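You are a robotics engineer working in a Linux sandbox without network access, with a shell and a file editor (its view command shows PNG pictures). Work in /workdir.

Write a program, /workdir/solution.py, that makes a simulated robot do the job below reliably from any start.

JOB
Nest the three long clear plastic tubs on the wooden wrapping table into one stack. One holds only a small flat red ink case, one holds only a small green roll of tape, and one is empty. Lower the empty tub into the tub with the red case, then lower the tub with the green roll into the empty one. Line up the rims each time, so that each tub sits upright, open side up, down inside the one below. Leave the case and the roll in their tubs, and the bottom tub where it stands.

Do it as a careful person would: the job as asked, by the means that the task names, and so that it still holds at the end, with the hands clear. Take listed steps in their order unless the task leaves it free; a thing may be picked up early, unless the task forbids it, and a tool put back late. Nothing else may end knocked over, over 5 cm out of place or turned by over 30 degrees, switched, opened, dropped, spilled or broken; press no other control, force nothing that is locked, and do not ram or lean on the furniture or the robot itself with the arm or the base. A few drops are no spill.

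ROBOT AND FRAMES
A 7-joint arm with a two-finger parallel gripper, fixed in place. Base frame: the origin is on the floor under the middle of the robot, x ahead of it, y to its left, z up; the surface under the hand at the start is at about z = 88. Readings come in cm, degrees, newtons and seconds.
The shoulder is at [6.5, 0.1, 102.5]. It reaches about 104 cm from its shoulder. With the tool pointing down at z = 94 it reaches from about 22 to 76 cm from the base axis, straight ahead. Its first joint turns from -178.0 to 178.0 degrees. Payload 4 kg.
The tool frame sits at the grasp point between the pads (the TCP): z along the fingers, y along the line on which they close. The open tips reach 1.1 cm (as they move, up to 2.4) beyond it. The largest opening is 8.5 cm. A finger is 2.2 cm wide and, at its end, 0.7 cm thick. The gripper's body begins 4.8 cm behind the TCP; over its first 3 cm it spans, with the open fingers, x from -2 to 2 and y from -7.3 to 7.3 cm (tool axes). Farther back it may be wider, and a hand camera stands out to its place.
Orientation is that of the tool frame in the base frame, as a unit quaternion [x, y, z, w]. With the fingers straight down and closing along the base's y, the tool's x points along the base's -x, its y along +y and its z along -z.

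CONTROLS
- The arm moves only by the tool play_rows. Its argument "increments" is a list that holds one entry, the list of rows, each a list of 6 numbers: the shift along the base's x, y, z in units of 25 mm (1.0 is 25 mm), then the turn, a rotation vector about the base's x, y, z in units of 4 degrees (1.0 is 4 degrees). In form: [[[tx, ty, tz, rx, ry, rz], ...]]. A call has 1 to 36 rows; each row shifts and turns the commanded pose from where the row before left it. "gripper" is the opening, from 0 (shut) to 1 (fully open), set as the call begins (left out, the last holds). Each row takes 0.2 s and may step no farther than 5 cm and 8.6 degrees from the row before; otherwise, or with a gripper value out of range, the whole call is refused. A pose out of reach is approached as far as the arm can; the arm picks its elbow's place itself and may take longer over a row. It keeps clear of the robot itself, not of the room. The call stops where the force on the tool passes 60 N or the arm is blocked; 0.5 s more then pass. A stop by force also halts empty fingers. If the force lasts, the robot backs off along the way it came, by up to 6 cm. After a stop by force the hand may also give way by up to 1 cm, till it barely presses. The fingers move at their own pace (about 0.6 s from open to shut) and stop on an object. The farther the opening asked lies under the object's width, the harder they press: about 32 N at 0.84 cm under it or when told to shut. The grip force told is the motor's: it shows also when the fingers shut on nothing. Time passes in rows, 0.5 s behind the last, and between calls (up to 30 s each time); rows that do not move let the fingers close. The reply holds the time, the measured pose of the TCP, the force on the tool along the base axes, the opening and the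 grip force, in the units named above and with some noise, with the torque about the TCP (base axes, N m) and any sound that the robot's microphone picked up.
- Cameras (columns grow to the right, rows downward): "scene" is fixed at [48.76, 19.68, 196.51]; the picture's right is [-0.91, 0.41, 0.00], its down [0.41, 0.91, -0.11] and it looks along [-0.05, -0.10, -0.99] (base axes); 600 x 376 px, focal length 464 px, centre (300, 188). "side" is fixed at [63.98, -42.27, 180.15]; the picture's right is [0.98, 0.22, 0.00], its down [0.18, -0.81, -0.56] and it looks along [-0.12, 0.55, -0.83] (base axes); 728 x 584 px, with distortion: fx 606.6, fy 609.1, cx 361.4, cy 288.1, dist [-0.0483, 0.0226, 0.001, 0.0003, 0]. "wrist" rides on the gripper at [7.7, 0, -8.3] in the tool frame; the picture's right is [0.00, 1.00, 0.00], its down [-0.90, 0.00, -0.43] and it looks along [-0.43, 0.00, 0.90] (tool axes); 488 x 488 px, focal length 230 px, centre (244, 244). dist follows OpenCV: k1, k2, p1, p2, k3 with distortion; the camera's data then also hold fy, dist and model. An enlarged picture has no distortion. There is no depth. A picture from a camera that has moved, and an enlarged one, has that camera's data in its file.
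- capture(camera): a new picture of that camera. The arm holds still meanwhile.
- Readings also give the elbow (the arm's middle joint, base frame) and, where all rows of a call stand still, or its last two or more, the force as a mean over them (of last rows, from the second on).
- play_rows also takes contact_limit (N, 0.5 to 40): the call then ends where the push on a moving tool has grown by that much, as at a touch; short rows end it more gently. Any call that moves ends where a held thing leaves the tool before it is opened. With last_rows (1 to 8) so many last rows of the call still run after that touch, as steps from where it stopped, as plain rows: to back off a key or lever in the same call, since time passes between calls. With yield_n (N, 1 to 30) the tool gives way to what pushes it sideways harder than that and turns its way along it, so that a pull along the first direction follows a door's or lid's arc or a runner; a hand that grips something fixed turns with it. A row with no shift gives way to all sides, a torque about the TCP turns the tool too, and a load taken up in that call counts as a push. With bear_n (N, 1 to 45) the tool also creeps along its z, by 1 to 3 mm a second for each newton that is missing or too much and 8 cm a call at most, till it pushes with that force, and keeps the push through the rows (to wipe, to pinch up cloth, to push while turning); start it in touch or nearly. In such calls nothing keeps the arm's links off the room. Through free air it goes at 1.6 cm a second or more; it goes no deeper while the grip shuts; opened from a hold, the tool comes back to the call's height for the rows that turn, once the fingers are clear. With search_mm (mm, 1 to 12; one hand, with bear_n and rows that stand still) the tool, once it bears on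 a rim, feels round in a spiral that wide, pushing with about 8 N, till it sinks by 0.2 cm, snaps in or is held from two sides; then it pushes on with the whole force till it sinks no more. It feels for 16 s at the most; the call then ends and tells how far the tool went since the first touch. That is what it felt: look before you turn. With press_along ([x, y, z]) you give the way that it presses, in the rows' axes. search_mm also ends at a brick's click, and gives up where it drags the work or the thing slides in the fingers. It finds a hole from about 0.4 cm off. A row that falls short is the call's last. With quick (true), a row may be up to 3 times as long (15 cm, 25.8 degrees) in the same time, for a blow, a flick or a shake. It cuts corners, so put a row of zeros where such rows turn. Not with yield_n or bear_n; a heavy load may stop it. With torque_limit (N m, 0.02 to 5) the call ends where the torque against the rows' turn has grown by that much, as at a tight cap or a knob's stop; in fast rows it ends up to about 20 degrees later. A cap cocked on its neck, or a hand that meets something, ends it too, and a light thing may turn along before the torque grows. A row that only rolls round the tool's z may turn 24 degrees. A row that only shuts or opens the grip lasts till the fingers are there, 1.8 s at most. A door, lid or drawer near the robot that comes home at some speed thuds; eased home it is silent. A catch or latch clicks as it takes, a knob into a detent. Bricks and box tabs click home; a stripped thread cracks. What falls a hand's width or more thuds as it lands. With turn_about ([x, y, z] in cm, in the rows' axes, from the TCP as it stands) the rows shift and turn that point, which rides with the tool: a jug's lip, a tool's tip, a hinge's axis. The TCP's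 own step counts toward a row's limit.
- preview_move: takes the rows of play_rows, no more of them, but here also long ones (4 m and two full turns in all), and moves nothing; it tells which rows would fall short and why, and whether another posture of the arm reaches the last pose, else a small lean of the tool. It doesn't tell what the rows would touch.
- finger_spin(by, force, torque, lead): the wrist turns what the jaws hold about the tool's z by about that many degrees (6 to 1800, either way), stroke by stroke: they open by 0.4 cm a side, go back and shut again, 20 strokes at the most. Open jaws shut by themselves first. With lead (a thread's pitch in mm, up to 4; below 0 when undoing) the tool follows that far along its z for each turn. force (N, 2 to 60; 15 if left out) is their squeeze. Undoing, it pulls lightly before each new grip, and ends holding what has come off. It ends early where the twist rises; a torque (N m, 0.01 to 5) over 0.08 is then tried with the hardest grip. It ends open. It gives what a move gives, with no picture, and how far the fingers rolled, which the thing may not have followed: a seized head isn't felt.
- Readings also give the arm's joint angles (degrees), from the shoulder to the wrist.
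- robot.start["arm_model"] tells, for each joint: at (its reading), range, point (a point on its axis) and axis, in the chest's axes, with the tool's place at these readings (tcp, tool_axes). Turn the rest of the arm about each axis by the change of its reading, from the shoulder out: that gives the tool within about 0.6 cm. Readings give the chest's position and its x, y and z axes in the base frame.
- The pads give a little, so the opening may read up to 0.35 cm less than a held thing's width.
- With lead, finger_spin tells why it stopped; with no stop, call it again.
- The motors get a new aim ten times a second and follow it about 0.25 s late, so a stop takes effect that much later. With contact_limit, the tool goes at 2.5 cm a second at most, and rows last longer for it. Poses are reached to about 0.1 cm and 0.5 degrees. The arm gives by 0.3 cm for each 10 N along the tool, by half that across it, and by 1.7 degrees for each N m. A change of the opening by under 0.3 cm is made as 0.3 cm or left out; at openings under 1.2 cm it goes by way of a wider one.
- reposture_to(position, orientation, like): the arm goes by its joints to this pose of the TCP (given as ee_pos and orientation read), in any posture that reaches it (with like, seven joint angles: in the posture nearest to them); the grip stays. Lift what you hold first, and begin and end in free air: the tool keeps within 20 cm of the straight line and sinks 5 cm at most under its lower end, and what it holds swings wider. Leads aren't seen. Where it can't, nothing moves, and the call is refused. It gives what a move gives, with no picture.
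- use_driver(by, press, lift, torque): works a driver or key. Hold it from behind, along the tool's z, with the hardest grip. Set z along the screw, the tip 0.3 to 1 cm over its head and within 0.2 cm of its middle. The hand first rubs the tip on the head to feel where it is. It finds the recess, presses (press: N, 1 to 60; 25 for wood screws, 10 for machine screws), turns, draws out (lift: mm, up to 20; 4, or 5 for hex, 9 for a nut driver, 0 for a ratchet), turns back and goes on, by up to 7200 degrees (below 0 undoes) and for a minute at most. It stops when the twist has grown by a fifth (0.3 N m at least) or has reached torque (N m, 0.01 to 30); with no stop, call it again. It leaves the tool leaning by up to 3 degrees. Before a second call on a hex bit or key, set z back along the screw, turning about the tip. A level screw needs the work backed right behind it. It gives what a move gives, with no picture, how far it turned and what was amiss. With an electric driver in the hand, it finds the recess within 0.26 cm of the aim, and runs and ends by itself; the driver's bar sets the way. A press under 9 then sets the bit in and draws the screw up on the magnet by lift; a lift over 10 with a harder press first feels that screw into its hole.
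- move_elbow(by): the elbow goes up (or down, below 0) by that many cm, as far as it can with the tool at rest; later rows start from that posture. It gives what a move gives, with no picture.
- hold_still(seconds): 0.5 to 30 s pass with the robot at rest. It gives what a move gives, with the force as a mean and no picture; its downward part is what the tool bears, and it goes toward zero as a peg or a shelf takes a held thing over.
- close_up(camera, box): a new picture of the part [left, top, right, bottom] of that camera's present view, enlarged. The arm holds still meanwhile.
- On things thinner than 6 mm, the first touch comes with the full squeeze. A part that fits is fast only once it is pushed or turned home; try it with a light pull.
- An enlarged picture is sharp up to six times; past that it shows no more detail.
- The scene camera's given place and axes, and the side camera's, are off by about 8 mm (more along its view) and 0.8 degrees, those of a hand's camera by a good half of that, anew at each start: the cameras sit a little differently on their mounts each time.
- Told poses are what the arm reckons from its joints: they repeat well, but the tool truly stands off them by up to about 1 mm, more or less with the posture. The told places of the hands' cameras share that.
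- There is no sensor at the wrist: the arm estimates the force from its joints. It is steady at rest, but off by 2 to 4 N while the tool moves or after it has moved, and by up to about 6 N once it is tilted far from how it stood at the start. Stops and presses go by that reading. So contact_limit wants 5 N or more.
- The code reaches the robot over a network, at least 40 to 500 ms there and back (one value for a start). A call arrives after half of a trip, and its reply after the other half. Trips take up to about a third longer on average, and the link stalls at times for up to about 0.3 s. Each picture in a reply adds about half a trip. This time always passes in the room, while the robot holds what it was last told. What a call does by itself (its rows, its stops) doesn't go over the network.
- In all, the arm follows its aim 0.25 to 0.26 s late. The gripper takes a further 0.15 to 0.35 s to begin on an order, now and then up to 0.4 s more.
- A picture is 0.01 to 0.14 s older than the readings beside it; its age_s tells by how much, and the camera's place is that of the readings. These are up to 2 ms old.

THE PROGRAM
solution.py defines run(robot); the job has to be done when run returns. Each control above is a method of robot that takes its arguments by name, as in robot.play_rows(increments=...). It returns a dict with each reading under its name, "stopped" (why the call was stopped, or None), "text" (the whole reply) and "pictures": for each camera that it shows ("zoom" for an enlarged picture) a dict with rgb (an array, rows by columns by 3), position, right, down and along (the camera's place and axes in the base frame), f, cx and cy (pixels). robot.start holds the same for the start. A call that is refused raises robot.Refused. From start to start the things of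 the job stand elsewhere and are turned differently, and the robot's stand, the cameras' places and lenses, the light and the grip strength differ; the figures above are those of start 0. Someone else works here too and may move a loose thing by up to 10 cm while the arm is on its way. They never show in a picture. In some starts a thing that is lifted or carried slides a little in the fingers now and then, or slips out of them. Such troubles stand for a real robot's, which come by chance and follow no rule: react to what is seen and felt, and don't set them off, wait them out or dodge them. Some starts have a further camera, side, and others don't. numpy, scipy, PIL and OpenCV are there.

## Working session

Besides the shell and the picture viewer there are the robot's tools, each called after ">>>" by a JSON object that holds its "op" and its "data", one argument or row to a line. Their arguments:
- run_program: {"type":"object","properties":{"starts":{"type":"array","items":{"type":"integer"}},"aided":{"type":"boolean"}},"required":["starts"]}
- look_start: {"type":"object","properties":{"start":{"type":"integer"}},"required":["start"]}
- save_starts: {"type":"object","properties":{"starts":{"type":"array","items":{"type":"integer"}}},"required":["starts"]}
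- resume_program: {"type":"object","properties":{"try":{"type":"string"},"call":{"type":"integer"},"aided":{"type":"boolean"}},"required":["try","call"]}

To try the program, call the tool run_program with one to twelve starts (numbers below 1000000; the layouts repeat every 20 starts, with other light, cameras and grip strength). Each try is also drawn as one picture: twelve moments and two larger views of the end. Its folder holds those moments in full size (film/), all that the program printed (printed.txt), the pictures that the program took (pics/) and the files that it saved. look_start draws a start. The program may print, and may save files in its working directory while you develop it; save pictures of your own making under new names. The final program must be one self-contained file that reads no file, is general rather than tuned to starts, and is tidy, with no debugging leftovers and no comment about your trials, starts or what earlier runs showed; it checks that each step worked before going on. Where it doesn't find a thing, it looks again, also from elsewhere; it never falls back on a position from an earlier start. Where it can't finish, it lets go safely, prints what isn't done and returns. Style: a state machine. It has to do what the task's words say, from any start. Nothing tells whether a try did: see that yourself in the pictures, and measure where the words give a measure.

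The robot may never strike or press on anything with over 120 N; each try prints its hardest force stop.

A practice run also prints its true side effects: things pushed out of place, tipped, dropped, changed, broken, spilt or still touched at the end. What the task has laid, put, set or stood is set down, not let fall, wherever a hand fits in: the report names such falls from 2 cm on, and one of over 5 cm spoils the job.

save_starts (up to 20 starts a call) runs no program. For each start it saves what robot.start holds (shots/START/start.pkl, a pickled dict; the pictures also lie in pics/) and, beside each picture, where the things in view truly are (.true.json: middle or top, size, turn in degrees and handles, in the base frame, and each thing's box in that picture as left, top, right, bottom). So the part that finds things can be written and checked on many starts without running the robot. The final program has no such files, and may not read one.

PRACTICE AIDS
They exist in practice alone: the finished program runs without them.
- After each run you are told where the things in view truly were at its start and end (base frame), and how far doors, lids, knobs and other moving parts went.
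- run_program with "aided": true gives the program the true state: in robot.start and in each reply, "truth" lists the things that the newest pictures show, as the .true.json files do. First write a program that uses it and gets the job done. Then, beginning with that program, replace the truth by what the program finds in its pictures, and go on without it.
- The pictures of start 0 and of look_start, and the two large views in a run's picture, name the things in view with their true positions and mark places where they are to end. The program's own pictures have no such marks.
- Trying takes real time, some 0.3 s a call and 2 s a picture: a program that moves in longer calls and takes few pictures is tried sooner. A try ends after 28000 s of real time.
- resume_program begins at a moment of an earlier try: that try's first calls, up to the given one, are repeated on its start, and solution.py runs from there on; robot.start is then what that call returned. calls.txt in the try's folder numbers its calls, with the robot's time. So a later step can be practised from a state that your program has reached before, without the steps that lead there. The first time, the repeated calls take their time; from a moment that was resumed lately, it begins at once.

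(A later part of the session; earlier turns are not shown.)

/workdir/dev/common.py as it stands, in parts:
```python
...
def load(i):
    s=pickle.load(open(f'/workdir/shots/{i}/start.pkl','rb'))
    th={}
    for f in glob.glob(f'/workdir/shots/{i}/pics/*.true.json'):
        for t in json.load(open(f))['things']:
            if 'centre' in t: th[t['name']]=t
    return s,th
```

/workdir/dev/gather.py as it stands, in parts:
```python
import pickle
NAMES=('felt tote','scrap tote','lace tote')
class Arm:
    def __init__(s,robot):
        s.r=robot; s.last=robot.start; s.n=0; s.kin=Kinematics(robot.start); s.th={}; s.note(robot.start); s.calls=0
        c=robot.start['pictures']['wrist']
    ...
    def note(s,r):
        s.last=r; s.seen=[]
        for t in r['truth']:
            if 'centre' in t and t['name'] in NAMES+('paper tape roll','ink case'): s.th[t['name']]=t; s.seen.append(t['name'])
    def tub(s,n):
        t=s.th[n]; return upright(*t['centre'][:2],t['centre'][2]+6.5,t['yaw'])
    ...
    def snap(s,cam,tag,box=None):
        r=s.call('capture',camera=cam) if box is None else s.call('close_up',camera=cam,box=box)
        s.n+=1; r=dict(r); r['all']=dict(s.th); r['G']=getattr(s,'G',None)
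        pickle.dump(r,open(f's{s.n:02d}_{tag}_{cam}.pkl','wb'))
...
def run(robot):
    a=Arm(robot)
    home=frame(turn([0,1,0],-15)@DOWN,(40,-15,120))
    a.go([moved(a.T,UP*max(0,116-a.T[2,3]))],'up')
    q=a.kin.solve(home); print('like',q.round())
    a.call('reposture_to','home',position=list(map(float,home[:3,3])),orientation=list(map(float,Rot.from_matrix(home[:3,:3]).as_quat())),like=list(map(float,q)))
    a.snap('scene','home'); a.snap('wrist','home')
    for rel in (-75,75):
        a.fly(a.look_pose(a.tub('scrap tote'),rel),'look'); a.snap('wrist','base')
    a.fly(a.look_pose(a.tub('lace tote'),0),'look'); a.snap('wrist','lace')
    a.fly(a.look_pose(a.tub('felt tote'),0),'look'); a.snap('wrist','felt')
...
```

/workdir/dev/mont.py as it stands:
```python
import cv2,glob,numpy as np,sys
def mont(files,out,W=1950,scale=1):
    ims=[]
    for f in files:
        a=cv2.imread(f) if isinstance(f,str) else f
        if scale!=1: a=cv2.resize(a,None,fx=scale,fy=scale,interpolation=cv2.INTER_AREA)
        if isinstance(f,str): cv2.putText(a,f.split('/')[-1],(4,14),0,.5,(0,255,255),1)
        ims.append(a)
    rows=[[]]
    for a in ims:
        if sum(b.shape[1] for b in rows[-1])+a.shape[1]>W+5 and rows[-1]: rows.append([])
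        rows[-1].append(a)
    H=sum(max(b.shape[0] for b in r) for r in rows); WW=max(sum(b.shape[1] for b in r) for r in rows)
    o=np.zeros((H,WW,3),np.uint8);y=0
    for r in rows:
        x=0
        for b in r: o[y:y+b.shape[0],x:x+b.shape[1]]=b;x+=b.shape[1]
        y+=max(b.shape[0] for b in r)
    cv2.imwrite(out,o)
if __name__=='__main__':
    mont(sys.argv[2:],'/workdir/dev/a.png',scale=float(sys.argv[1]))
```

>>> {"op": "run_program", "data": {
  "starts": [0,1,2,3,4,5],
  "aided": true
}}

```text
start 0: the program crashed; ended at 9 s after 4 calls; force stops 0; side effects: none; picture: runs/006_start0/film.png
truly, at the start (base frame, cm): felt tote middle [66.3, -10.5, 94.5], turned 159.0 degrees; scrap tote top [44.8, 13.6, 88.5], turned 56.0 degrees; lace tote middle [32.5, 32.5, 94.5], turned -135.0 degrees; felt tote top [66.3, -10.5, 88.5], turned 159.0 degrees; scrap tote middle [44.8, 13.6, 94.5], turned 56.0 degrees; ink case middle [44.8, 13.6, 89.4], turned 56.0 degrees; paper tape roll middle [32.5, 32.5, 89.3], turned -135.0 degrees
truly, at the end (base frame, cm): felt tote middle [66.3, -10.5, 94.5], turned 159.0 degrees; scrap tote top [44.8, 13.6, 88.5], turned 56.0 degrees; lace tote middle [32.5, 32.5, 94.5], turned -135.0 degrees; felt tote top [66.3, -10.5, 88.5], turned 159.0 degrees; scrap tote middle [44.8, 13.6, 94.5], turned 56.0 degrees; ink case middle [44.8, 13.6, 89.4], turned 56.0 degrees
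1 up 0.8 [37.34, 4.55, 118.56] F [-0.2, 0.2, 0.1] T [-0.02, -0.04, 0.01] w 8.52 0.1 [103, -12, 80, 82, 12, 100, 159]  []
       [('felt ', [66.3, -10.5, 94.5], 159.0, 0), ('scrap', [44.8, 13.6, 94.5], 56.0, 0), ('lace ', [32.5, 32.5, 94.5], -135.0, 0), ('paper', [32.5, 32.5, 89.3], -135.0, 0)]
like [-30.  -1.   0.  82.  -8.  87.  30.]
2 home 8.1 [39.98, -14.97, 119.99] F [0.6, 1.4, -1.0] T [-0.21, 0.3, 0.07] w 8.52 0.1 [-17, -2, 13, 82, -7, 86, 29]  []
Traceback (most recent call last):
  File "solution.py", line 178, in run
    a.fly(a.look_pose(a.tub('scrap tote'),rel),'look'); a.snap('wrist','base')
    ~~~~~^^^^^^^^^^^^^^^^^^^^^^^^^^^^^^^^^^^^^^^^^^^^^
  File "solution.py", line 142, in fly
    A=s.T
      ^^^
  File "solution.py", line 122, in T
    def T(s): return frame(Rot.from_quat(s.last['orientation']).as_matrix(),s.last['ee_pos'])
                                         ~~~~~~^^^^^^^^^^^^^^^
KeyError: 'orientation'

start 1: the program crashed; ended at 11 s after 4 calls; force stops 0; side effects: none; picture: runs/006_start1/film.png
truly, at the start (base frame, cm): felt tote middle [71.3, -8.4, 94.5], turned -46.0 degrees; scrap tote top [48.2, 20.2, 88.5], turned 42.0 degrees; lace tote middle [32.5, 32.5, 94.5], turned -135.0 degrees; felt tote top [71.3, -8.4, 88.5], turned -46.0 degrees
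truly, at the end (base frame, cm): felt tote middle [71.3, -8.4, 94.5], turned -46.0 degrees; scrap tote top [48.2, 20.2, 88.5], turned 42.0 degrees; lace tote middle [32.5, 32.5, 94.5], turned -135.0 degrees; felt tote top [71.3, -8.4, 88.5], turned -46.0 degrees
1 up 1.3 [37.08, -25.56, 115.95] F [-0.1, 0.0, 0.0] T [-0.01, 0.01, 0.01] w 8.53 0.0 [-27, 12, 17, 72, -4, 96, -137]  []
       [('felt ', [71.3, -8.4, 94.5], -46.0, 0), ('lace ', [32.5, 32.5, 94.5], -135.0, 0)]
like [-30.  -1.   0.  82.  -8.  87.  30.]
2 home 10.5 [40.01, -15.0, 119.99] F [-0.4, -1.8, 0.9] T [0.28, 0.0, 0.12] w 8.53 0.1 [-27, -2, 3, 82, -7, 87, 29]  []
Traceback (most recent call last):
  File "solution.py", line 178, in run
    a.fly(a.look_pose(a.tub('scrap tote'),rel),'look'); a.snap('wrist','base')
                      ~~~~~^^^^^^^^^^^^^^
  File "solution.py", line 120, in tub
    t=s.th[n]; return upright(*t['centre'][:2],t['centre'][2]+6.5,t['yaw'])
      ~~~~^^^
KeyError: 'scrap tote'

start 2: the program crashed; ended at 8 s after 4 calls; force stops 0; side effects: none; picture: runs/006_start2/film.png
truly, at the start (base frame, cm): felt tote middle [73.3, 1.3, 94.5], turned 133.0 degrees; scrap tote top [48.9, 13.8, 88.5], turned 44.0 degrees; lace tote middle [32.3, 36.0, 94.5], turned 34.0 degrees; felt tote top [73.3, 1.3, 88.5], turned 133.0 degrees; scrap tote middle [48.9, 13.8, 94.5], turned 44.0 degrees; ink case middle [48.9, 13.8, 89.4], turned 44.0 degrees; paper tape roll middle [32.3, 36.0, 89.3], turned 34.0 degrees; hand vacuum power button middle [86.7, 10.2, 103.2], slid to -0.0 (shut 0.0, open 0.2); wire drawer middle [82.0, 33.9, 114.1], slid to -0.0 (shut 0.0, open 10.5); pom poms drawer middle [82.0, 33.9, 109.5], slid to 0.0 (shut 0.0, open 10.5);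 ear wires drawer middle [82.0, 33.9, 118.7], slid to 0.0 (shut 0.0, open 10.5)
truly, at the end (base frame, cm): felt tote middle [73.3, 1.3, 94.5], turned 133.0 degrees; scrap tote top [48.9, 13.8, 88.5], turned 44.0 degrees; lace tote middle [32.3, 36.0, 94.5], turned 34.0 degrees; felt tote top [73.3, 1.3, 88.5], turned 133.0 degrees; scrap tote middle [48.9, 13.8, 94.5], turned 44.0 degrees; ink case middle [48.9, 13.8, 89.4], turned 44.0 degrees
truly, parts that move: hand vacuum power button slides from 0 (shut) to 2 (open) mm: -0 at the start, -0 to -0 on the way, -0 at the end; wire drawer slides from 0 (shut) to 105 (open) mm: -0 at the start, -0 to -0 on the way, -0 at the end; pom poms drawer slides from 0 (shut) to 105 (open) mm: 0 at the start, 0 to 0 on the way, 0 at the end; ear wires drawer slides from 0 (shut) to 105 (open) mm: 0 at the start, 0 to 0 on the way, 0 at the end
1 up 1.0 [44.4, 10.17, 115.98] F [0.9, 0.0, 2.0] T [0.08, 0.17, -0.2] w 8.53 0.0 [-16, 16, -44, 72, 11, 97, 155]  []
       [('felt ', [73.3, 1.3, 94.5], 133.0, 0), ('scrap', [48.9, 13.8, 94.5], 44.0, 0), ('lace ', [32.3, 36.0, 94.5], 34.0, 0), ('paper', [32.3, 36.0, 89.3], 34.0, 0)]
like [-30.  -1.   0.  82.  -8.  87.  30.]
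2 home 8.0 [40.02, -14.99, 119.99] F [-0.4, -0.1, 2.4] T [0.17, 0.05, -0.23] w 8.53 0.0 [-38, -1, -7, 81, -8, 87, 30]  []
Traceback (most recent call last):
  File "solution.py", line 178, in run
    a.fly(a.look_pose(a.tub('scrap tote'),rel),'look'); a.snap('wrist','base')
    ~~~~~^^^^^^^^^^^^^^^^^^^^^^^^^^^^^^^^^^^^^^^^^^^^^
  File "solution.py", line 142, in fly
    A=s.T
      ^^^
  File "solution.py", line 122, in T
    def T(s): return frame(Rot.from_quat(s.last['orientation']).as_matrix(),s.last['ee_pos'])
                                         ~~~~~~^^^^^^^^^^^^^^^
KeyError: 'orientation'

start 3: the program crashed; ended at 10 s after 4 calls; force stops 0; side effects: none; picture: runs/006_start3/film.png
truly, at the start (base frame, cm): felt tote middle [69.6, -7.4, 94.5], turned -173.0 degrees; scrap tote top [46.7, 18.4, 88.5], turned -135.0 degrees; lace tote middle [32.0, 35.6, 94.5], turned 52.0 degrees; felt tote top [69.6, -7.4, 88.5], turned -173.0 degrees; scrap tote middle [46.7, 18.4, 94.5], turned -135.0 degrees; ink case middle [46.7, 18.4, 89.4], turned -135.0 degrees; hand vacuum power button middle [86.7, 10.2, 103.2], slid to -0.0 (shut 0.0, open 0.2); paper tape roll middle [32.0, 35.6, 89.3], turned 52.0 degrees
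truly, at the end (base frame, cm): felt tote middle [69.6, -7.4, 94.5], turned -173.0 degrees; scrap tote top [46.7, 18.4, 88.5], turned -135.0 degrees; lace tote middle [32.0, 35.6, 94.5], turned 52.0 degrees; felt tote top [69.6, -7.4, 88.5], turned -173.0 degrees; scrap tote middle [46.7, 18.4, 94.5], turned -135.0 degrees
truly, parts that move: hand vacuum power button slides from 0 (shut) to 2 (open) mm: -0 at the start, -0 to -0 on the way, -0 at the end
1 up 1.1 [45.59, 0.88, 115.97] F [1.2, -1.1, -0.5] T [0.23, 0.12, -0.11] w 8.53 0.0 [129, -34, 83, 74, 36, 106, 144]  []
       [('felt ', [69.6, -7.4, 94.5], -173.0, 0), ('scrap', [46.7, 18.4, 94.5], -135.0, 0), ('lace ', [32.0, 35.6, 94.5], 52.0, 0), ('paper', [32.0, 35.6, 89.3], 52.0, 0)]
like [-30.  -1.   0.  82.  -7.  87.  30.]
2 home 9.0 [39.98, -15.01, 119.99] F [0.2, 0.8, 0.1] T [-0.15, 0.02, 0.02] w 8.53 0.2 [-21, -2, 9, 82, -7, 87, 29]  []
Traceback (most recent call last):
  File "solution.py", line 178, in run
    a.fly(a.look_pose(a.tub('scrap tote'),rel),'look'); a.snap('wrist','base')
    ~~~~~^^^^^^^^^^^^^^^^^^^^^^^^^^^^^^^^^^^^^^^^^^^^^
  File "solution.py", line 142, in fly
    A=s.T
      ^^^
  File "solution.py", line 122, in T
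    def T(s): return frame(Rot.from_quat(s.last['orientation']).as_matrix(),s.last['ee_pos'])
                                         ~~~~~~^^^^^^^^^^^^^^^
KeyError: 'orientation'

start 4: the program crashed; ended at 9 s after 4 calls; force stops 0; side effects: none; picture: runs/006_start4/film.png
truly, at the start (base frame, cm): felt tote middle [67.9, -2.8, 94.5], turned -135.0 degrees; scrap tote top [49.2, 11.9, 88.5], turned 62.0 degrees; lace tote middle [32.5, 32.5, 94.5], turned -135.0 degrees; felt tote top [67.9, -2.8, 88.5], turned -135.0 degrees; scrap tote middle [49.2, 11.9, 94.5], turned 62.0 degrees; ink case middle [49.2, 11.9, 89.4], turned 62.0 degrees; paper tape roll middle [32.5, 32.5, 89.3], turned -135.0 degrees; fuses drawer middle [70.3, 45.7, 118.7], slid to 0.0 (shut 0.0, open 10.5); spare key packet middle [68.5, 43.9, 104.4], turned 171.0 degrees; screw eyes drawer middle [70.3, 45.7, 114.1], slid to 0.0 (shut 0.0, open 10.5); washers drawer middle [70.3, 45.7, 123.3], slid to 0.0 (shut 0.0, open 10.5); key rings drawer middle [65.2, 50.8, 118.7], slid to 0.0 (shut 0.0, open 10.5); knobs drawer middle [65.2, 50.8, 114.1], slid to 0.0 (shut 0.0, open 10.5); screws drawer middle [65.2, 50.8, 123.3], slid to -0.0 (shut 0.0, open 10.5); staples drawer middle [70.3, 45.7, 109.5], slid to 0.0 (shut 0.0, open 10.5); clips drawer middle [65.2, 50.8, 109.5], slid to 0.0 (shut 0.0, open 10.5)
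truly, at the end (base frame, cm): felt tote middle [67.9, -2.8, 94.5], turned -135.0 degrees; scrap tote top [49.2, 11.9, 88.5], turned 62.0 degrees; lace tote middle [32.5, 32.5, 94.5], turned -135.0 degrees; felt tote top [67.9, -2.8, 88.5], turned -135.0 degrees; scrap tote middle [49.2, 11.9, 94.5], turned 62.0 degrees; ink case middle [49.2, 11.9, 89.4], turned 62.0 degrees
truly, parts that move: fuses drawer slides from 0 (shut) to 105 (open) mm: 0 at the start, 0 to 0 on the way, 0 at the end; screw eyes drawer slides from 0 (shut) to 105 (open) mm: 0 at the start, 0 to 0 on the way, 0 at the end; washers drawer slides from 0 (shut) to 105 (open) mm: 0 at the start, 0 to 0 on the way, 0 at the end; key rings drawer slides from 0 (shut) to 105 (open) mm: 0 at the start, 0 to 0 on the way, 0 at the end; knobs drawer slides from 0 (shut) to 105 (open) mm: 0 at the start, 0 to 0 on the way, 0 at the end; screws drawer slides from 0 (shut) to 105 (open) mm: -0 at the start, -0 to -0 on the way, -0 at the end; staples drawer slides from 0 (shut) to 105 (open) mm: 0 at the start, 0 to 0 on the way, 0 at the end; clips drawer slides from 0 (shut) to 105 (open) mm: 0 at the start, 0 to 0 on the way, 0 at the end
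1 up 1.4 [41.63, 19.53, 118.39] F [0.5, 0.2, 0.0] T [0.0, 0.06, -0.02] w 8.51 0.1 [16, 14, -18, 65, 5, 101, 147]  []
       [('felt ', [67.9, -2.8, 94.5], -135.0, 0), ('scrap', [49.2, 11.9, 94.5], 62.0, 0), ('lace ', [32.5, 32.5, 94.5], -135.0, 0), ('paper', [32.5, 32.5, 89.3], -135.0, 0)]
like [-30.  -1.   0.  82.  -8.  87.  30.]
2 home 8.2 [40.03, -15.02, 119.97] F [0.1, 1.6, -0.9] T [-0.19, -0.04, -0.07] w 8.51 0.0 [-17, -2, 12, 82, -7, 87, 29]  []
Traceback (most recent call last):
  File "solution.py", line 178, in run
    a.fly(a.look_pose(a.tub('scrap tote'),rel),'look'); a.snap('wrist','base')
    ~~~~~^^^^^^^^^^^^^^^^^^^^^^^^^^^^^^^^^^^^^^^^^^^^^
  File "solution.py", line 142, in fly
    A=s.T
      ^^^
  File "solution.py", line 122, in T
    def T(s): return frame(Rot.from_quat(s.last['orientation']).as_matrix(),s.last['ee_pos'])
                                         ~~~~~~^^^^^^^^^^^^^^^
KeyError: 'orientation'

start 5: the program crashed; ended at 9 s after 4 calls; force stops 0; side effects: none; picture: runs/006_start5/film.png
truly, at the start (base frame, cm): felt tote middle [69.7, -8.3, 94.5], turned -41.0 degrees; scrap tote top [41.2, 20.9, 88.5], turned -135.0 degrees; lace tote middle [25.5, 32.5, 94.5], turned -135.0 degrees; felt tote top [69.7, -8.3, 88.5], turned -41.0 degrees; scrap tote middle [41.2, 20.9, 94.5], turned -135.0 degrees; ink case middle [41.2, 20.9, 89.4], turned -135.0 degrees; hand vacuum power button middle [83.1, 6.7, 103.2], slid to -0.0 (shut 0.0, open 0.2); paper tape roll middle [25.5, 32.5, 89.3], turned -135.0 degrees; wire drawer middle [78.5, 30.4, 114.1], slid to -0.0 (shut 0.0, open 10.5); pom poms drawer middle [78.5, 30.4, 109.5], slid to 0.0 (shut 0.0, open 10.5)
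truly, at the end (base frame, cm): felt tote middle [69.7, -8.3, 94.5], turned -41.0 degrees; scrap tote top [41.2, 20.9, 88.5], turned -135.0 degrees; lace tote middle [25.5, 32.5, 94.5], turned -135.0 degrees; felt tote top [69.7, -8.3, 88.5], turned -41.0 degrees
truly, parts that move: hand vacuum power button slides from 0 (shut) to 2 (open) mm: -0 at the start, -0 to -0 on the way, -0 at the end; wire drawer slides from 0 (shut) to 105 (open) mm: -0 at the start, -0 to -0 on the way, -0 at the end; pom poms drawer slides from 0 (shut) to 105 (open) mm: 0 at the start, 0 to 0 on the way, 0 at the end; ear wires drawer slides from 0 (shut) to 105 (open) mm: 0 at the start, 0 to 0 on the way, 0 at the end
1 up 1.1 [43.89, 1.95, 116.06] F [0.7, -0.2, 1.3] T [0.08, 0.34, 0.03] w 8.51 0.1 [-47, 29, -88, 74, 30, 103, 146]  []
       [('felt ', [69.7, -8.3, 94.5], -41.0, 0), ('scrap', [41.2, 20.9, 94.5], -135.0, 0), ('lace ', [25.5, 32.5, 94.5], -135.0, 0), ('paper', [25.5, 32.5, 89.3], -135.0, 0)]
like [-30.  -1.   0.  82.  -7.  87.  30.]
2 home 8.1 [40.01, -15.02, 120.03] F [0.6, 1.2, 0.1] T [-0.22, 0.1, -0.02] w 8.51 0.1 [-44, -1, -14, 81, -8, 87, 30]  []
Traceback (most recent call last):
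  File "solution.py", line 178, in run
    a.fly(a.look_pose(a.tub('scrap tote'),rel),'look'); a.snap('wrist','base')
    ~~~~~^^^^^^^^^^^^^^^^^^^^^^^^^^^^^^^^^^^^^^^^^^^^^
  File "solution.py", line 142, in fly
    A=s.T
      ^^^
  File "solution.py", line 122, in T
    def T(s): return frame(Rot.from_quat(s.last['orientation']).as_matrix(),s.last['ee_pos'])
                                         ~~~~~~^^^^^^^^^^^^^^^
KeyError: 'orientation'
```

```bash
cd /workdir; python3 - <<'E'
s=open('dev/gather.py').read()
s=s.replace("        s.last=r; s.seen=[]\n","        s.seen=[]\n        if 'ee_pos' in r: s.last=r\n")
s=s.replace("        for t in r['truth']:\n","        for t in r['truth']:\n            if 'top' in t and t['name'] in NAMES and t['name'] not in s.th: s.th[t['name']]=dict(centre=[t['top'][0],t['top'][1],94.5],yaw=t['yaw'],tilt=0)\n")
s=s.replace("r['all']=dict(s.th);","r['all']=dict(s.th); r['tool']=s.T; r['joints']=s.last['joint angles'];")
s=s.replace("(40,-15,120)","(50,-22,119)")
s=s.replace("import pickle\n","import pickle\nLOG=open('log.txt','w')\ndef print(*a): LOG.write(' '.join(map(str,a))+'\\n'); LOG.flush()\n")
open('dev/gather.py','w').write(s)
E
cat dev/kin.py dev/gather.py > solution.py
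```

```text
(no output)
```

>>> {"op": "run_program", "data": {
  "starts": [1,2],
  "aided": true
}}

```text
start 1: the program ran to its end; ended at 94 s after 56 calls; force stops 0; side effects: none; picture: runs/007_start1/film.png
truly, at the start (base frame, cm): felt tote middle [71.3, -8.4, 94.5], turned -46.0 degrees; scrap tote top [48.2, 20.2, 88.5], turned 42.0 degrees; lace tote middle [32.5, 32.5, 94.5], turned -135.0 degrees; felt tote top [71.3, -8.4, 88.5], turned -46.0 degrees
truly, at the end (base frame, cm): felt tote middle [48.3, 20.2, 99.9], turned 42.0 degrees; scrap tote top [48.3, 20.2, 88.5], turned 42.0 degrees; lace tote middle [48.3, 20.2, 105.4], turned -138.0 degrees; felt tote top [48.3, 20.2, 93.9], turned 42.0 degrees; paper tape roll middle [48.3, 20.2, 100.2], turned -138.0 degrees; scrap tote middle [48.3, 20.2, 94.5], turned 42.0 degrees; ribbon reel middle [65.7, 39.3, 146.4], turned -50.0 degrees; ink case middle [48.3, 20.2, 89.4], turned 42.0 degrees; washers drawer middle [70.3, 45.7, 123.3], slid to 0.0 (shut 0.0, open 10.5); fuses drawer middle [70.3, 45.7, 118.7], slid to 0.0 (shut 0.0, open 10.5); screws drawer middle [65.2, 50.8, 123.3], slid to -0.0 (shut 0.0, open 10.5); ribbon reel middle [74.3, 33.1, 147.0], turned -48.0 degrees; key rings drawer middle [65.2, 50.8, 118.7], slid to 0.0 (shut 0.0, open 10.5); screw eyes drawer middle [70.3, 45.7, 114.1], slid to 0.0 (shut 0.0, open 10.5); clip packet middle [63.4, 49.0, 109.0], turned 117.0 degrees; hinge packet middle [58.3, 54.1, 113.6], turned 63.0 degrees
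truly, parts that move: screw eyes drawer slides from 0 (shut) to 105 (open) mm: 0 at the start, 0 to 0 on the way, 0 at the end; fuses drawer slides from 0 (shut) to 105 (open) mm: 0 at the start, 0 to 0 on the way, 0 at the end; staples drawer slides from 0 (shut) to 105 (open) mm: 0 at the start, 0 to 0 on the way, 0 at the end; washers drawer slides from 0 (shut) to 105 (open) mm: 0 at the start, 0 to 0 on the way, 0 at the end; knobs drawer slides from 0 (shut) to 105 (open) mm: 0 at the start, 0 to 0 on the way, 0 at the end; key rings drawer slides from 0 (shut) to 105 (open) mm: 0 at the start, 0 to 0 on the way, 0 at the end; clips drawer slides from 0 (shut) to 105 (open) mm: 0 at the start, 0 to 0 on the way, 0 at the end; screws drawer slides from 0 (shut) to 105 (open) mm: -0 at the start, -0 to -0 on the way, -0 at the end

start 2: the program ran to its end; ended at 95 s after 61 calls; force stops 0; side effects: scrap tote was pushed out of place; picture: runs/007_start2/film.png
truly, at the start (base frame, cm): felt tote middle [73.3, 1.3, 94.5], turned 133.0 degrees; scrap tote top [48.9, 13.8, 88.5], turned 44.0 degrees; lace tote middle [32.3, 36.0, 94.5], turned 34.0 degrees; felt tote top [73.3, 1.3, 88.5], turned 133.0 degrees; scrap tote middle [48.9, 13.8, 94.5], turned 44.0 degrees; ink case middle [48.9, 13.8, 89.4], turned 44.0 degrees; paper tape roll middle [32.3, 36.0, 89.3], turned 34.0 degrees; hand vacuum power button middle [86.7, 10.2, 103.2], slid to -0.0 (shut 0.0, open 0.2); wire drawer middle [82.0, 33.9, 114.1], slid to -0.0 (shut 0.0, open 10.5); pom poms drawer middle [82.0, 33.9, 109.5], slid to 0.0 (shut 0.0, open 10.5); ear wires drawer middle [82.0, 33.9, 118.7], slid to 0.0 (shut 0.0, open 10.5)
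truly, at the end (base frame, cm): felt tote middle [47.5, 0.6, 94.5], turned -166.0 degrees; scrap tote top [29.5, 25.6, 88.5], turned 30.0 degrees; lace tote middle [47.5, 0.6, 99.9], turned 14.0 degrees; felt tote top [47.5, 0.6, 88.5], turned -166.0 degrees; paper tape roll middle [47.5, 0.6, 94.7], turned 14.0 degrees; scrap tote middle [29.5, 25.6, 94.5], turned 30.0 degrees; ink case middle [29.5, 25.6, 89.4], turned 30.0 degrees
truly, parts that move: hand vacuum power button slides from 0 (shut) to 2 (open) mm: -0 at the start, -0 to -0 on the way, -0 at the end; wire drawer slides from 0 (shut) to 105 (open) mm: -0 at the start, -0 to -0 on the way, -0 at the end; pom poms drawer slides from 0 (shut) to 105 (open) mm: 0 at the start, 0 to 0 on the way, 0 at the end; ear wires drawer slides from 0 (shut) to 105 (open) mm: 0 at the start, 0 to 0 on the way, 0 at the end; screw eyes drawer slides from 0 (shut) to 105 (open) mm: 0 at the start, 0 to 0 on the way, 0 at the end; fuses drawer slides from 0 (shut) to 105 (open) mm: 0 at the start, 0 to 0 on the way, 0 at the end; staples drawer slides from 0 (shut) to 105 (open) mm: 0 at the start, 0 to 0 on the way, 0 at the end; washers drawer slides from 0 (shut) to 105 (open) mm: 0 at the start, 0 to 0 on the way, 0 at the end
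```

```bash
cd /workdir; cut -c1-200 runs/007_start1/log.txt; grep -E "INHAND|PLAN|lost|stopped|reach" runs/007_start2/log.txt | cut -c1-250
```

```text
1 up 1.3 [37.08, -25.56, 115.95] F [0.0, 0.0, -0.1] T [-0.02, 0.02, 0.0] w 8.53 0.0 [-27, 12, 17, 72, -4, 96, -137]  []
       [('felt ', [71.3, -8.4, 94.5], -46.0, 0), ('scrap', [48.2, 20.2, 94.5], 42.0, 0), ('lace ', [32.5, 32.5, 94.5], -135.0, 0)]
like [-32.  16.   0.  64.  -8.  88.  31.]
2 home 10.6 [50.05, -22.05, 118.97] F [-1.0, -2.2, 0.7] T [0.24, 0.0, 0.16] w 8.53 0.1 [-33, 16, -2, 63, -7, 88, 30]  []
5 look 15.0 [46.28, 22.32, 116.25] F [-0.1, -1.7, -0.4] T [0.33, 0.05, 0.09] w 8.53 0.1 [22, 22, -11, 58, 4, 100, -82]  []
       [('paper', [32.5, 32.5, 89.3], -135.0, 0)]
7 look 20.7 [48.75, 17.46, 116.26] F [0.7, -2.1, -0.3] T [0.38, 0.27, 0.22] w 8.53 0.1 [1, 25, -39, 58, 16, 102, 67]  []
9 look 23.4 [30.67, 30.31, 116.2] F [-0.3, -2.4, -0.1] T [0.44, -0.07, 0.13] w 8.53 0.2 [25, 14, -34, 72, 8, 97, -7]  []
11 look 28.4 [65.89, -7.65, 115.38] F [-0.1, -3.6, -0.6] T [0.67, -0.01, 0.23] w 8.53 0.0 [-10, 37, -10, 35, 7, 98, -3]  []
PLAN {'tilt': 0.0, 'side': -1.0, 'pitch': 15.0, 'spin': 88.0, 'm': 18.2, 'room': 18.8, 'floor_z': 104.5}
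13 pre 30.9 [65.42, -14.08, 111.0] F [-0.2, -1.3, -0.3] T [0.12, 0.06, 0.18] w 8.53 0.1 [-12, 31, -1, 56, 5, 78, -36]  []
16 near 33.2 [65.43, -14.07, 104.98] F [-1.2, -1.9, -1.9] T [0.3, -0.32, 0.27] w 3.8 0.1 [-12, 31, -1, 66, 5, 68, -37]  []
17 down 35.9 [65.43, -14.13, 99.99] F [-0.6, -0.7, -0.1] T [0.14, 0.02, 0.18] w 3.8 0.1 [-12, 32, -2, 73, 6, 60, -39]  []
19 grip 37.5 [65.43, -14.11, 100.02] F [0.3, -0.8, -0.4] T [0.17, 0.23, 0.07] w 0.39 27.8 [-12, 33, -2, 72, 7, 60, -39]  []
       [('felt ', [71.4, -8.4, 94.5], -46.0, 0)]
20 lift 40.8 [65.41, -14.03, 116.45] F [-0.7, -0.8, -3.1] T [-0.09, 0.07, 0.13] w 0.39 27.8 [-12, 33, -1, 42, 5, 90, -35]  []
       [('felt ', [71.3, -8.3, 110.9], -46.0, 0)]
   INHAND lift [ 0.02  0.07 -0.03] -0.2 0 [104.4, 117.5]
       [('felt ', [71.3, -8.3, 111.0], -46.0, 0)]
23 hover 47.4 [53.69, 14.15, 116.55] F [-0.7, -1.7, -1.4] T [0.19, -0.14, 0.11] w 0.39 27.7 [-8, 20, -26, 65, -3, 86, 25]  []
       [('felt ', [48.1, 20.3, 111.0], 42.0, 0)]
       [('felt ', [48.1, 20.3, 111.1], 42.0, 1)]
   INHAND hover [-0.08  0.14  0.02] -0.0 1 [104.4, 117.7]
       [('felt ', [48.1, 20.2, 111.1], 42.0, 0)]
27 above 49.2 [53.77, 14.21, 114.49] F [0.2, -1.2, -0.5] T [0.0, -0.11, 0.21] w 0.39 27.8 [-8, 20, -26, 68, -3, 82, 26]  []
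       [('felt ', [48.2, 20.3, 109.0], 42.0, 0)]
   INHAND above [ 0.08  0.03 -0.01] 0.0 0 [102.4, 115.5]
29 lower 54.5 [53.87, 14.17, 105.46] F [0.6, -3.5, -1.9] T [0.25, 0.2, 0.33] w 0.39 27.6 [-10, 21, -27, 83, -2, 66, 27] stopped in row 20: the force on the tool changed by as much as was asked; the co
       [('felt ', [48.3, 20.2, 100.0], 42.0, 0), ('scrap', [48.3, 20.2, 94.5], 42.0, 0)]
   INHAND low [ 0.04 -0.02 -0.01] -0.1 0 [93.4, 106.5]
30 grip 55.9 [53.82, 14.18, 105.47] F [-1.0, -2.2, -0.3] T [0.31, -0.07, 0.22] w 2.6 0.0 [-10, 21, -27, 83, -2, 66, 27]  []
       [('scrap', [48.2, 20.3, 94.5], 42.0, 0)]
31 away 57.8 [53.79, 14.2, 113.48] F [1.5, -1.9, -0.5] T [0.28, 0.21, 0.34] w 2.6 0.0 [-9, 20, -27, 70, -2, 80, 26]  []
32 grip 59.2 [53.79, 14.18, 113.46] F [1.3, -1.8, -0.3] T [0.24, 0.2, 0.33] w 8.53 0.1 [-9, 20, -27, 70, -2, 80, 26]  []
33 look 61.4 [43.42, 17.9, 121.02] F [0.2, -2.2, 0.8] T [0.46, 0.13, 0.18] w 8.53 0.0 [4, 9, -27, 68, 5, 94, -4]  []
PLAN {'tilt': 0.0, 'side': 1.0, 'pitch': 15.0, 'spin': 3.0, 'm': 24.6, 'room': 12.9, 'floor_z': 110.0}
35 pre 64.8 [26.73, 38.29, 114.95] F [-1.5, -2.9, -0.9] T [0.49, -0.2, 0.32] w 8.53 0.1 [35, 11, -42, 80, 20, 82, -32]  []
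38 near 67.3 [26.78, 38.24, 105.04] F [-0.8, -1.0, 1.2] T [0.22, 0.08, 0.15] w 3.85 0.2 [36, 13, -41, 96, 23, 65, -38]  []
39 down 70.2 [26.78, 38.28, 99.96] F [-0.9, -1.1, 0.1] T [0.16, -0.08, 0.31] w 3.85 0.0 [36, 16, -42, 103, 28, 57, -44]  []
41 grip 71.8 [26.78, 38.26, 99.93] F [-0.8, -1.7, 0.0] T [0.28, 0.04, 0.26] w 0.39 27.9 [36, 16, -42, 103, 28, 56, -44]  []
       [('lace ', [32.6, 32.4, 94.5], -135.0, 0), ('paper', [32.6, 32.4, 89.3], -135.0, 0)]
42 lift 75.7 [26.75, 38.26, 122.02] F [-0.4, -0.9, -3.3] T [0.4, 0.17, 0.05] w 0.39 28.0 [38, 12, -43, 66, 21, 95, -30]  []
       [('lace ', [32.6, 32.4, 116.6], -135.0, 0), ('paper', [32.5, 32.4, 111.4], -135.0, 0)]
       [('lace ', [32.6, 32.3, 116.6], -135.0, 0), ('paper', [32.5, 32.3, 111.4], -135.0, 0)]
   INHAND lift [-0.07 -0.2   0.09] -0.0 0 [110.0, 123.2]
45 hover 80.2 [42.9, 26.22, 122.15] F [-1.5, -1.2, -2.9] T [0.29, -0.05, 0.11] w 0.39 28.2 [13, 11, -34, 66, 13, 90, -1]  []
       [('lace ', [48.4, 20.0, 116.8], -138.0, 1), ('paper', [48.4, 20.0, 111.6], -138.0, 1)]
   INHAND hover [-0.06 -0.11  0.09] 0.2 1 [110.1, 123.4]
       [('lace ', [48.4, 20.0, 116.7], -138.0, 1), ('paper', [48.4, 20.0, 111.5], -138.0, 1)]
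49 above 82.0 [42.85, 26.32, 119.98] F [0.0, -0.9, -2.4] T [0.31, 0.17, 0.38] w 0.39 27.9 [12, 10, -34, 71, 12, 86, -2]  []
       [('lace ', [48.3, 20.1, 114.6], -138.0, 0), ('paper', [48.3, 20.1, 109.4], -138.0, 0)]
   INHAND above [-0.05 -0.    0.12] 0.2 0 [108.0, 121.2]
51 lower 87.1 [42.73, 26.44, 110.81] F [-2.2, -3.2, -0.3] T [0.46, -0.03, 0.09] w 0.39 27.5 [11, 10, -33, 88, 11, 69, -3] stopped in row 20: the force on the tool changed by as much as was asked; the 
       [('felt ', [48.2, 20.2, 99.9], 42.0, 0), ('scrap', [48.2, 20.2, 94.5], 42.0, 0), ('lace ', [48.2, 20.3, 105.4], -138.0, 0), ('paper', [48.2, 20.3, 100.2], -138.0, 0)]
   INHAND low [-0.01  0.02  0.12] -0.1 0 [98.9, 112.0]
52 grip 88.6 [42.81, 26.41, 110.85] F [-0.9, -2.6, 1.5] T [0.35, -0.08, 0.37] w 2.6 0.0 [11, 10, -33, 87, 11, 70, -3]  []
       [('felt ', [48.3, 20.2, 99.9], 42.0, 0), ('scrap', [48.3, 20.2, 94.5], 42.0, 0), ('lace ', [48.3, 20.2, 105.4], -138.0, 0), ('paper', [48.3, 20.2, 100.2], -138.0, 0)]
53 away 90.4 [42.85, 26.4, 118.85] F [-0.1, -1.5, 0.2] T [0.19, 0.12, 0.13] w 2.6 0.1 [13, 11, -33, 72, 11, 84, -1]  []
54 grip 92.1 [42.85, 26.39, 118.83] F [-0.2, -1.4, 0.3] T [0.18, 0.11, 0.12] w 8.53 0.0 [13, 11, -33, 72, 11, 84, -1]  []
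55 look 93.7 [43.39, 17.75, 126.42] F [-0.6, -2.2, -1.4] T [0.42, 0.11, 0.2] w 8.53 0.1 [6, 12, -27, 55, 7, 104, -5]  []
PLAN {'tilt': 0.0, 'side': -1.0, 'pitch': 15.0, 'spin': 91.0, 'm': 16.0, 'room': 10.2, 'floor_z': 104.5}
PLAN {'tilt': 0.0, 'side': -1.0, 'pitch': 30.0, 'spin': 91.0, 'm': 20.3, 'room': 10.7, 'floor_z': 104.5}
   INHAND lift [ 0.48 -0.46 -3.83] -2.7 7 [99.4, 114.7]
   INHAND hover [ 1.06 -3.31 -5.98] -4.7 26 [94.6, 115.7]
32 above 49.2 [39.67, 15.89, 120.4] F [0.5, 0.6, 3.2] T [-0.13, 0.05, -0.09] w 0.0 26.4 [-24, -12, -25, 94, -26, 75, 36] stopped in row 12: the held thing left the tool; the commanded pose is now the measured one ['heard: thud']
   INHAND above [ -4.98 -21.56 -11.71] -24.4 17 [85.9, 108.5]
   INHAND low [ -4.   -21.78  -4.76] -22.9 0 [88.0, 101.0]
PLAN {'tilt': 0.0, 'side': 1.0, 'pitch': 15.0, 'spin': 16.0, 'm': 22.1, 'room': 12.3, 'floor_z': 104.5}
   INHAND lift [ 0.12 -0.12  0.01] -0.4 0 [104.5, 117.7]
   INHAND hover [ 0.05 -0.14  0.08] -0.0 0 [104.5, 117.7]
   INHAND above [-0.05 -0.01  0.06] 0.0 1 [102.4, 115.8]
56 lower 88.2 [45.42, 8.64, 105.36] F [-1.0, -1.3, -0.5] T [0.52, -0.21, -0.26] w 0.4 29.9 [-11, 5, -30, 103, 10, 58, -8] stopped in row 20: the force on the tool changed by as much as was asked; the commanded pose now lies on the row's line, as far 
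   INHAND low [ 0.   -0.11  0.06] 0.1 0 [93.4, 106.5]
```

```bash
cd /workdir; head -48 runs/007_start2/log.txt | cut -c1-220
```

```text
1 up 1.0 [44.4, 10.18, 116.01] F [0.8, 0.0, 2.1] T [0.05, 0.15, -0.23] w 8.53 0.0 [-16, 16, -44, 71, 11, 97, 155]  []
       [('felt ', [73.3, 1.3, 94.5], 133.0, 0), ('scrap', [48.9, 13.8, 94.5], 44.0, 0), ('lace ', [32.3, 36.0, 94.5], 34.0, 0), ('paper', [32.3, 36.0, 89.3], 34.0, 0)]
like [-32.  16.   0.  64.  -8.  88.  31.]
2 home 7.9 [50.0, -22.04, 119.0] F [0.2, 0.0, 2.6] T [0.07, 0.15, -0.2] w 8.53 0.0 [-32, 16, 0, 64, -8, 88, 31]  []
5 look 11.9 [47.28, 16.26, 116.13] F [-0.9, -2.7, 2.1] T [0.57, -0.13, -0.08] w 8.53 0.0 [18, 19, -6, 63, 2, 99, -80]  []
7 look 17.3 [49.2, 10.68, 116.11] F [-0.7, 0.7, 1.7] T [-0.1, -0.03, -0.04] w 8.53 0.0 [-6, 22, -34, 62, 12, 99, 69]  []
9 look 20.4 [30.62, 33.62, 116.2] F [0.6, -1.8, 1.8] T [0.42, -0.04, -0.1] w 8.53 0.0 [31, 17, -34, 68, 10, 98, -9]  []
11 look 25.2 [67.72, 1.01, 115.38] F [0.3, 0.3, 2.9] T [0.14, 0.03, -0.16] w 8.53 0.1 [-2, 41, -11, 28, 8, 102, -2]  []
PLAN {'tilt': 0.0, 'side': -1.0, 'pitch': 15.0, 'spin': 91.0, 'm': 16.0, 'room': 10.2, 'floor_z': 104.5}
13 pre 27.5 [67.43, -4.27, 111.01] F [0.9, -0.8, 2.6] T [0.18, 0.28, -0.07] w 8.53 0.2 [-2, 32, -2, 53, 9, 81, -48]  []
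16 near 29.3 [67.3, -4.2, 105.05] F [-0.4, -0.6, 2.4] T [0.2, -0.14, -0.16] w 3.84 0.0 [-2, 33, -2, 63, 9, 71, -50]  []
       [('felt ', [78.7, -2.4, 94.5], 133.0, 0)]
17  30.3 [67.37, -4.32, 110.96] F [-1.1, -0.3, 0.5] T [0.22, -0.13, -0.17] w 8.53 0.0 [-2, 32, -2, 53, 9, 80, -48]  []
PLAN {'tilt': 0.0, 'side': -1.0, 'pitch': 30.0, 'spin': 91.0, 'm': 20.3, 'room': 10.7, 'floor_z': 104.5}
18 pre 31.7 [72.7, -7.87, 110.97] F [0.9, -1.0, 0.9] T [0.1, 0.12, -0.21] w 8.53 0.0 [3, 33, 3, 57, 18, 67, -53]  []
21 near 32.9 [72.71, -8.05, 105.16] F [0.5, 0.1, 3.2] T [0.08, 0.19, -0.31] w 3.84 0.1 [4, 34, 4, 67, 20, 56, -57]  []
22 down 35.6 [72.77, -7.95, 99.91] F [0.1, -0.3, 2.5] T [0.19, 0.06, -0.31] w 3.84 0.0 [4, 36, 4, 72, 22, 50, -61]  []
24 grip 37.1 [72.78, -7.93, 99.94] F [-1.4, -0.2, 3.3] T [0.15, 0.37, -0.04] w 0.4 30.0 [4, 36, 4, 72, 22, 50, -60]  []
       [('felt ', [78.8, -2.3, 94.5], 133.0, 0)]
25 lift 40.0 [72.7, -7.96, 116.42] F [0.8, 0.1, -1.7] T [-0.07, 0.32, -0.3] w 0.44 29.8 [3, 34, 3, 46, 18, 77, -50]  []
       [('felt ', [78.7, -3.1, 107.1], 131.0, 7)]
       [('felt ', [78.7, -3.1, 107.1], 130.0, 7)]
   INHAND lift [ 0.48 -0.46 -3.83] -2.7 7 [99.4, 114.7]
       [('felt ', [78.7, -3.1, 107.0], 130.0, 7)]
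28 hover 45.7 [54.59, 7.81, 116.66] F [2.1, -0.8, 0.7] T [-0.23, -0.01, -0.32] w 0.61 31.4 [-28, 13, -27, 79, -20, 72, 48]  []
       [('felt ', [52.0, 12.1, 105.2], -141.0, 26), ('scrap', [37.6, 20.4, 94.5], 37.0, 0), ('lace ', [31.5, 37.1, 94.5], 37.0, 0)]
   INHAND hover [ 1.06 -3.31 -5.98] -4.7 26 [94.6, 115.7]
32 above 49.2 [39.67, 15.89, 120.4] F [0.5, 0.6, 3.2] T [-0.13, 0.05, -0.09] w 0.0 26.4 [-24, -12, -25, 94, -26, 75, 36] stopped in row 12: the held thing left the tool; the commanded pose is now the measured one ['heard
       [('felt ', [46.7, 1.2, 99.5], -162.0, 27), ('scrap', [29.4, 25.6, 94.5], 30.0, 0), ('lace ', [25.6, 43.0, 94.5], 30.0, 0), ('paper', [25.6, 43.0, 89.3], 29.0, 0)]
       [('felt ', [46.6, 0.2, 97.2], -167.0, 17)]
   INHAND above [ -4.98 -21.56 -11.71] -24.4 17 [85.9, 108.5]
34 lower 53.8 [39.68, 15.91, 110.79] F [1.0, 0.5, 3.0] T [-0.17, 0.08, -0.16] w 0.0 26.3 [-22, -11, -26, 111, -29, 58, 42]  []
       [('felt ', [47.4, 0.6, 94.5], -166.0, 0)]
   INHAND low [ -4.   -21.78  -4.76] -22.9 0 [88.0, 101.0]
35 grip 55.0 [39.67, 15.9, 110.8] F [0.5, 0.8, 2.9] T [-0.14, 0.17, -0.14] w 2.6 0.1 [-22, -11, -26, 111, -29, 58, 42]  []
36 away 56.7 [39.69, 15.89, 118.83] F [0.0, 1.5, 1.4] T [-0.15, 0.09, -0.38] w 2.6 0.1 [-22, -12, -24, 97, -26, 72, 36]  []
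37 grip 58.3 [39.66, 15.9, 118.8] F [0.2, 1.8, 1.6] T [-0.22, 0.05, -0.28] w 8.53 0.1 [-22, -12, -24, 97, -26, 72, 36]  []
38 look 60.5 [44.47, 0.44, 116.15] F [-0.6, -1.0, 2.1] T [0.36, -0.09, -0.03] w 8.53 0.1 [-24, 12, -32, 73, 6, 96, -6]  []
PLAN {'tilt': 0.0, 'side': 1.0, 'pitch': 15.0, 'spin': 16.0, 'm': 22.1, 'room': 12.3, 'floor_z': 104.5}
40 pre 65.1 [21.46, 50.06, 110.9] F [-0.5, -0.5, 2.7] T [0.21, -0.18, -0.04] w 8.53 0.1 [57, 32, -48, 64, 39, 93, -68]  []
43 near 66.8 [21.52, 50.07, 105.08] F [0.4, 0.8, 1.9] T [-0.06, 0.08, -0.38] w 3.84 0.0 [53, 33, -50, 74, 41, 84, -72]  []
44 down 69.5 [21.51, 50.1, 99.98] F [0.7, -0.1, 1.5] T [0.05, 0.05, -0.16] w 3.84 0.0 [54, 35, -48, 81, 43, 77, -76]  []
46 grip 71.2 [21.51, 50.11, 99.95] F [-0.1, -0.1, 1.5] T [0.05, 0.16, -0.16] w 0.4 29.5 [54, 35, -48, 81, 42, 77, -76]  []
       [('scrap', [29.5, 25.6, 94.5], 30.0, 0), ('paper', [25.7, 43.0, 89.3], 30.0, 0)]
47 lift 74.2 [21.52, 50.09, 116.59] F [-0.4, -0.3, -1.2] T [0.44, 0.07, -0.18] w 0.4 30.2 [60, 32, -48, 53, 40, 102, -62]  []
       [('lace ', [25.8, 43.0, 111.2], 30.0, 0), ('paper', [25.8, 43.0, 106.0], 30.0, 0)]
       [('lace ', [25.8, 43.0, 111.1], 30.0, 0), ('paper', [25.8, 43.0, 105.9], 30.0, 0)]
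   INHAND lift [ 0.12 -0.12  0.01] -0.4 0 [104.5, 117.7]
```

View /workdir/runs/007_start2/film.png

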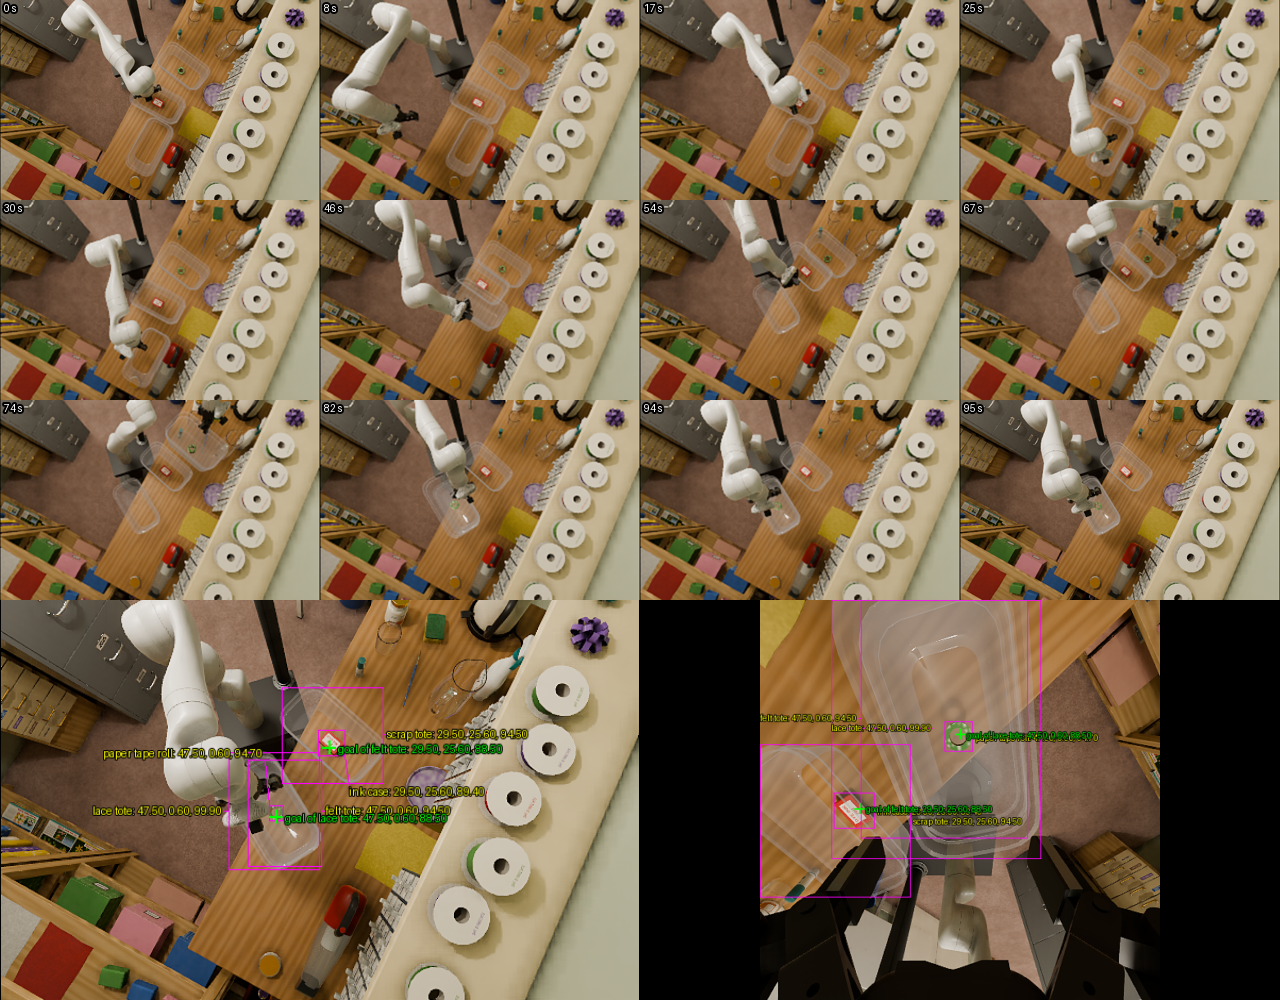

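```bash
cd /workdir; cat > dev/show.py <<'E'
import sys,pickle,cv2
sys.path.insert(0,'/workdir/dev')
from mont import mont
ims=[]
for f in sys.argv[2:]:
    r=pickle.load(open(f,'rb')); a=list(r['pictures'].values())[0]['rgb'][...,::-1].copy()
    cv2.putText(a,f.split('runs/')[-1][:-4],(4,14),0,.5,(0,255,255),1); ims.append(a)
mont(ims,'/workdir/dev/a.png',scale=float(sys.argv[1]))
E
ls runs/007_start1/*.pkl | xargs -n1 basename | tr '\n' ' '; python3 dev/show.py 1 runs/007_start1/*{at,lift,hover}_wrist.pkl runs/007_start2/*{lift,hover}_wrist.pkl
```

```text
s01_home_scene.pkl s02_home_wrist.pkl s03_base_wrist.pkl s04_base_wrist.pkl s05_lace_wrist.pkl s06_felt_wrist.pkl s07_pre_wrist.pkl s08_pre_scene.pkl s09_at_wrist.pkl s10_lift_scene.pkl s11_lift_wrist.pkl s12_hover_scene.pkl s13_hover_side.pkl s14_hover_wrist.pkl s15_above_scene.pkl s16_stack_wrist.pkl s17_pre_wrist.pkl s18_pre_scene.pkl s19_at_wrist.pkl s20_lift_scene.pkl s21_lift_wrist.pkl s22_hover_scene.pkl s23_hover_side.pkl s24_hover_wrist.pkl s25_above_scene.pkl s26_stack_wrist.pkl 
```

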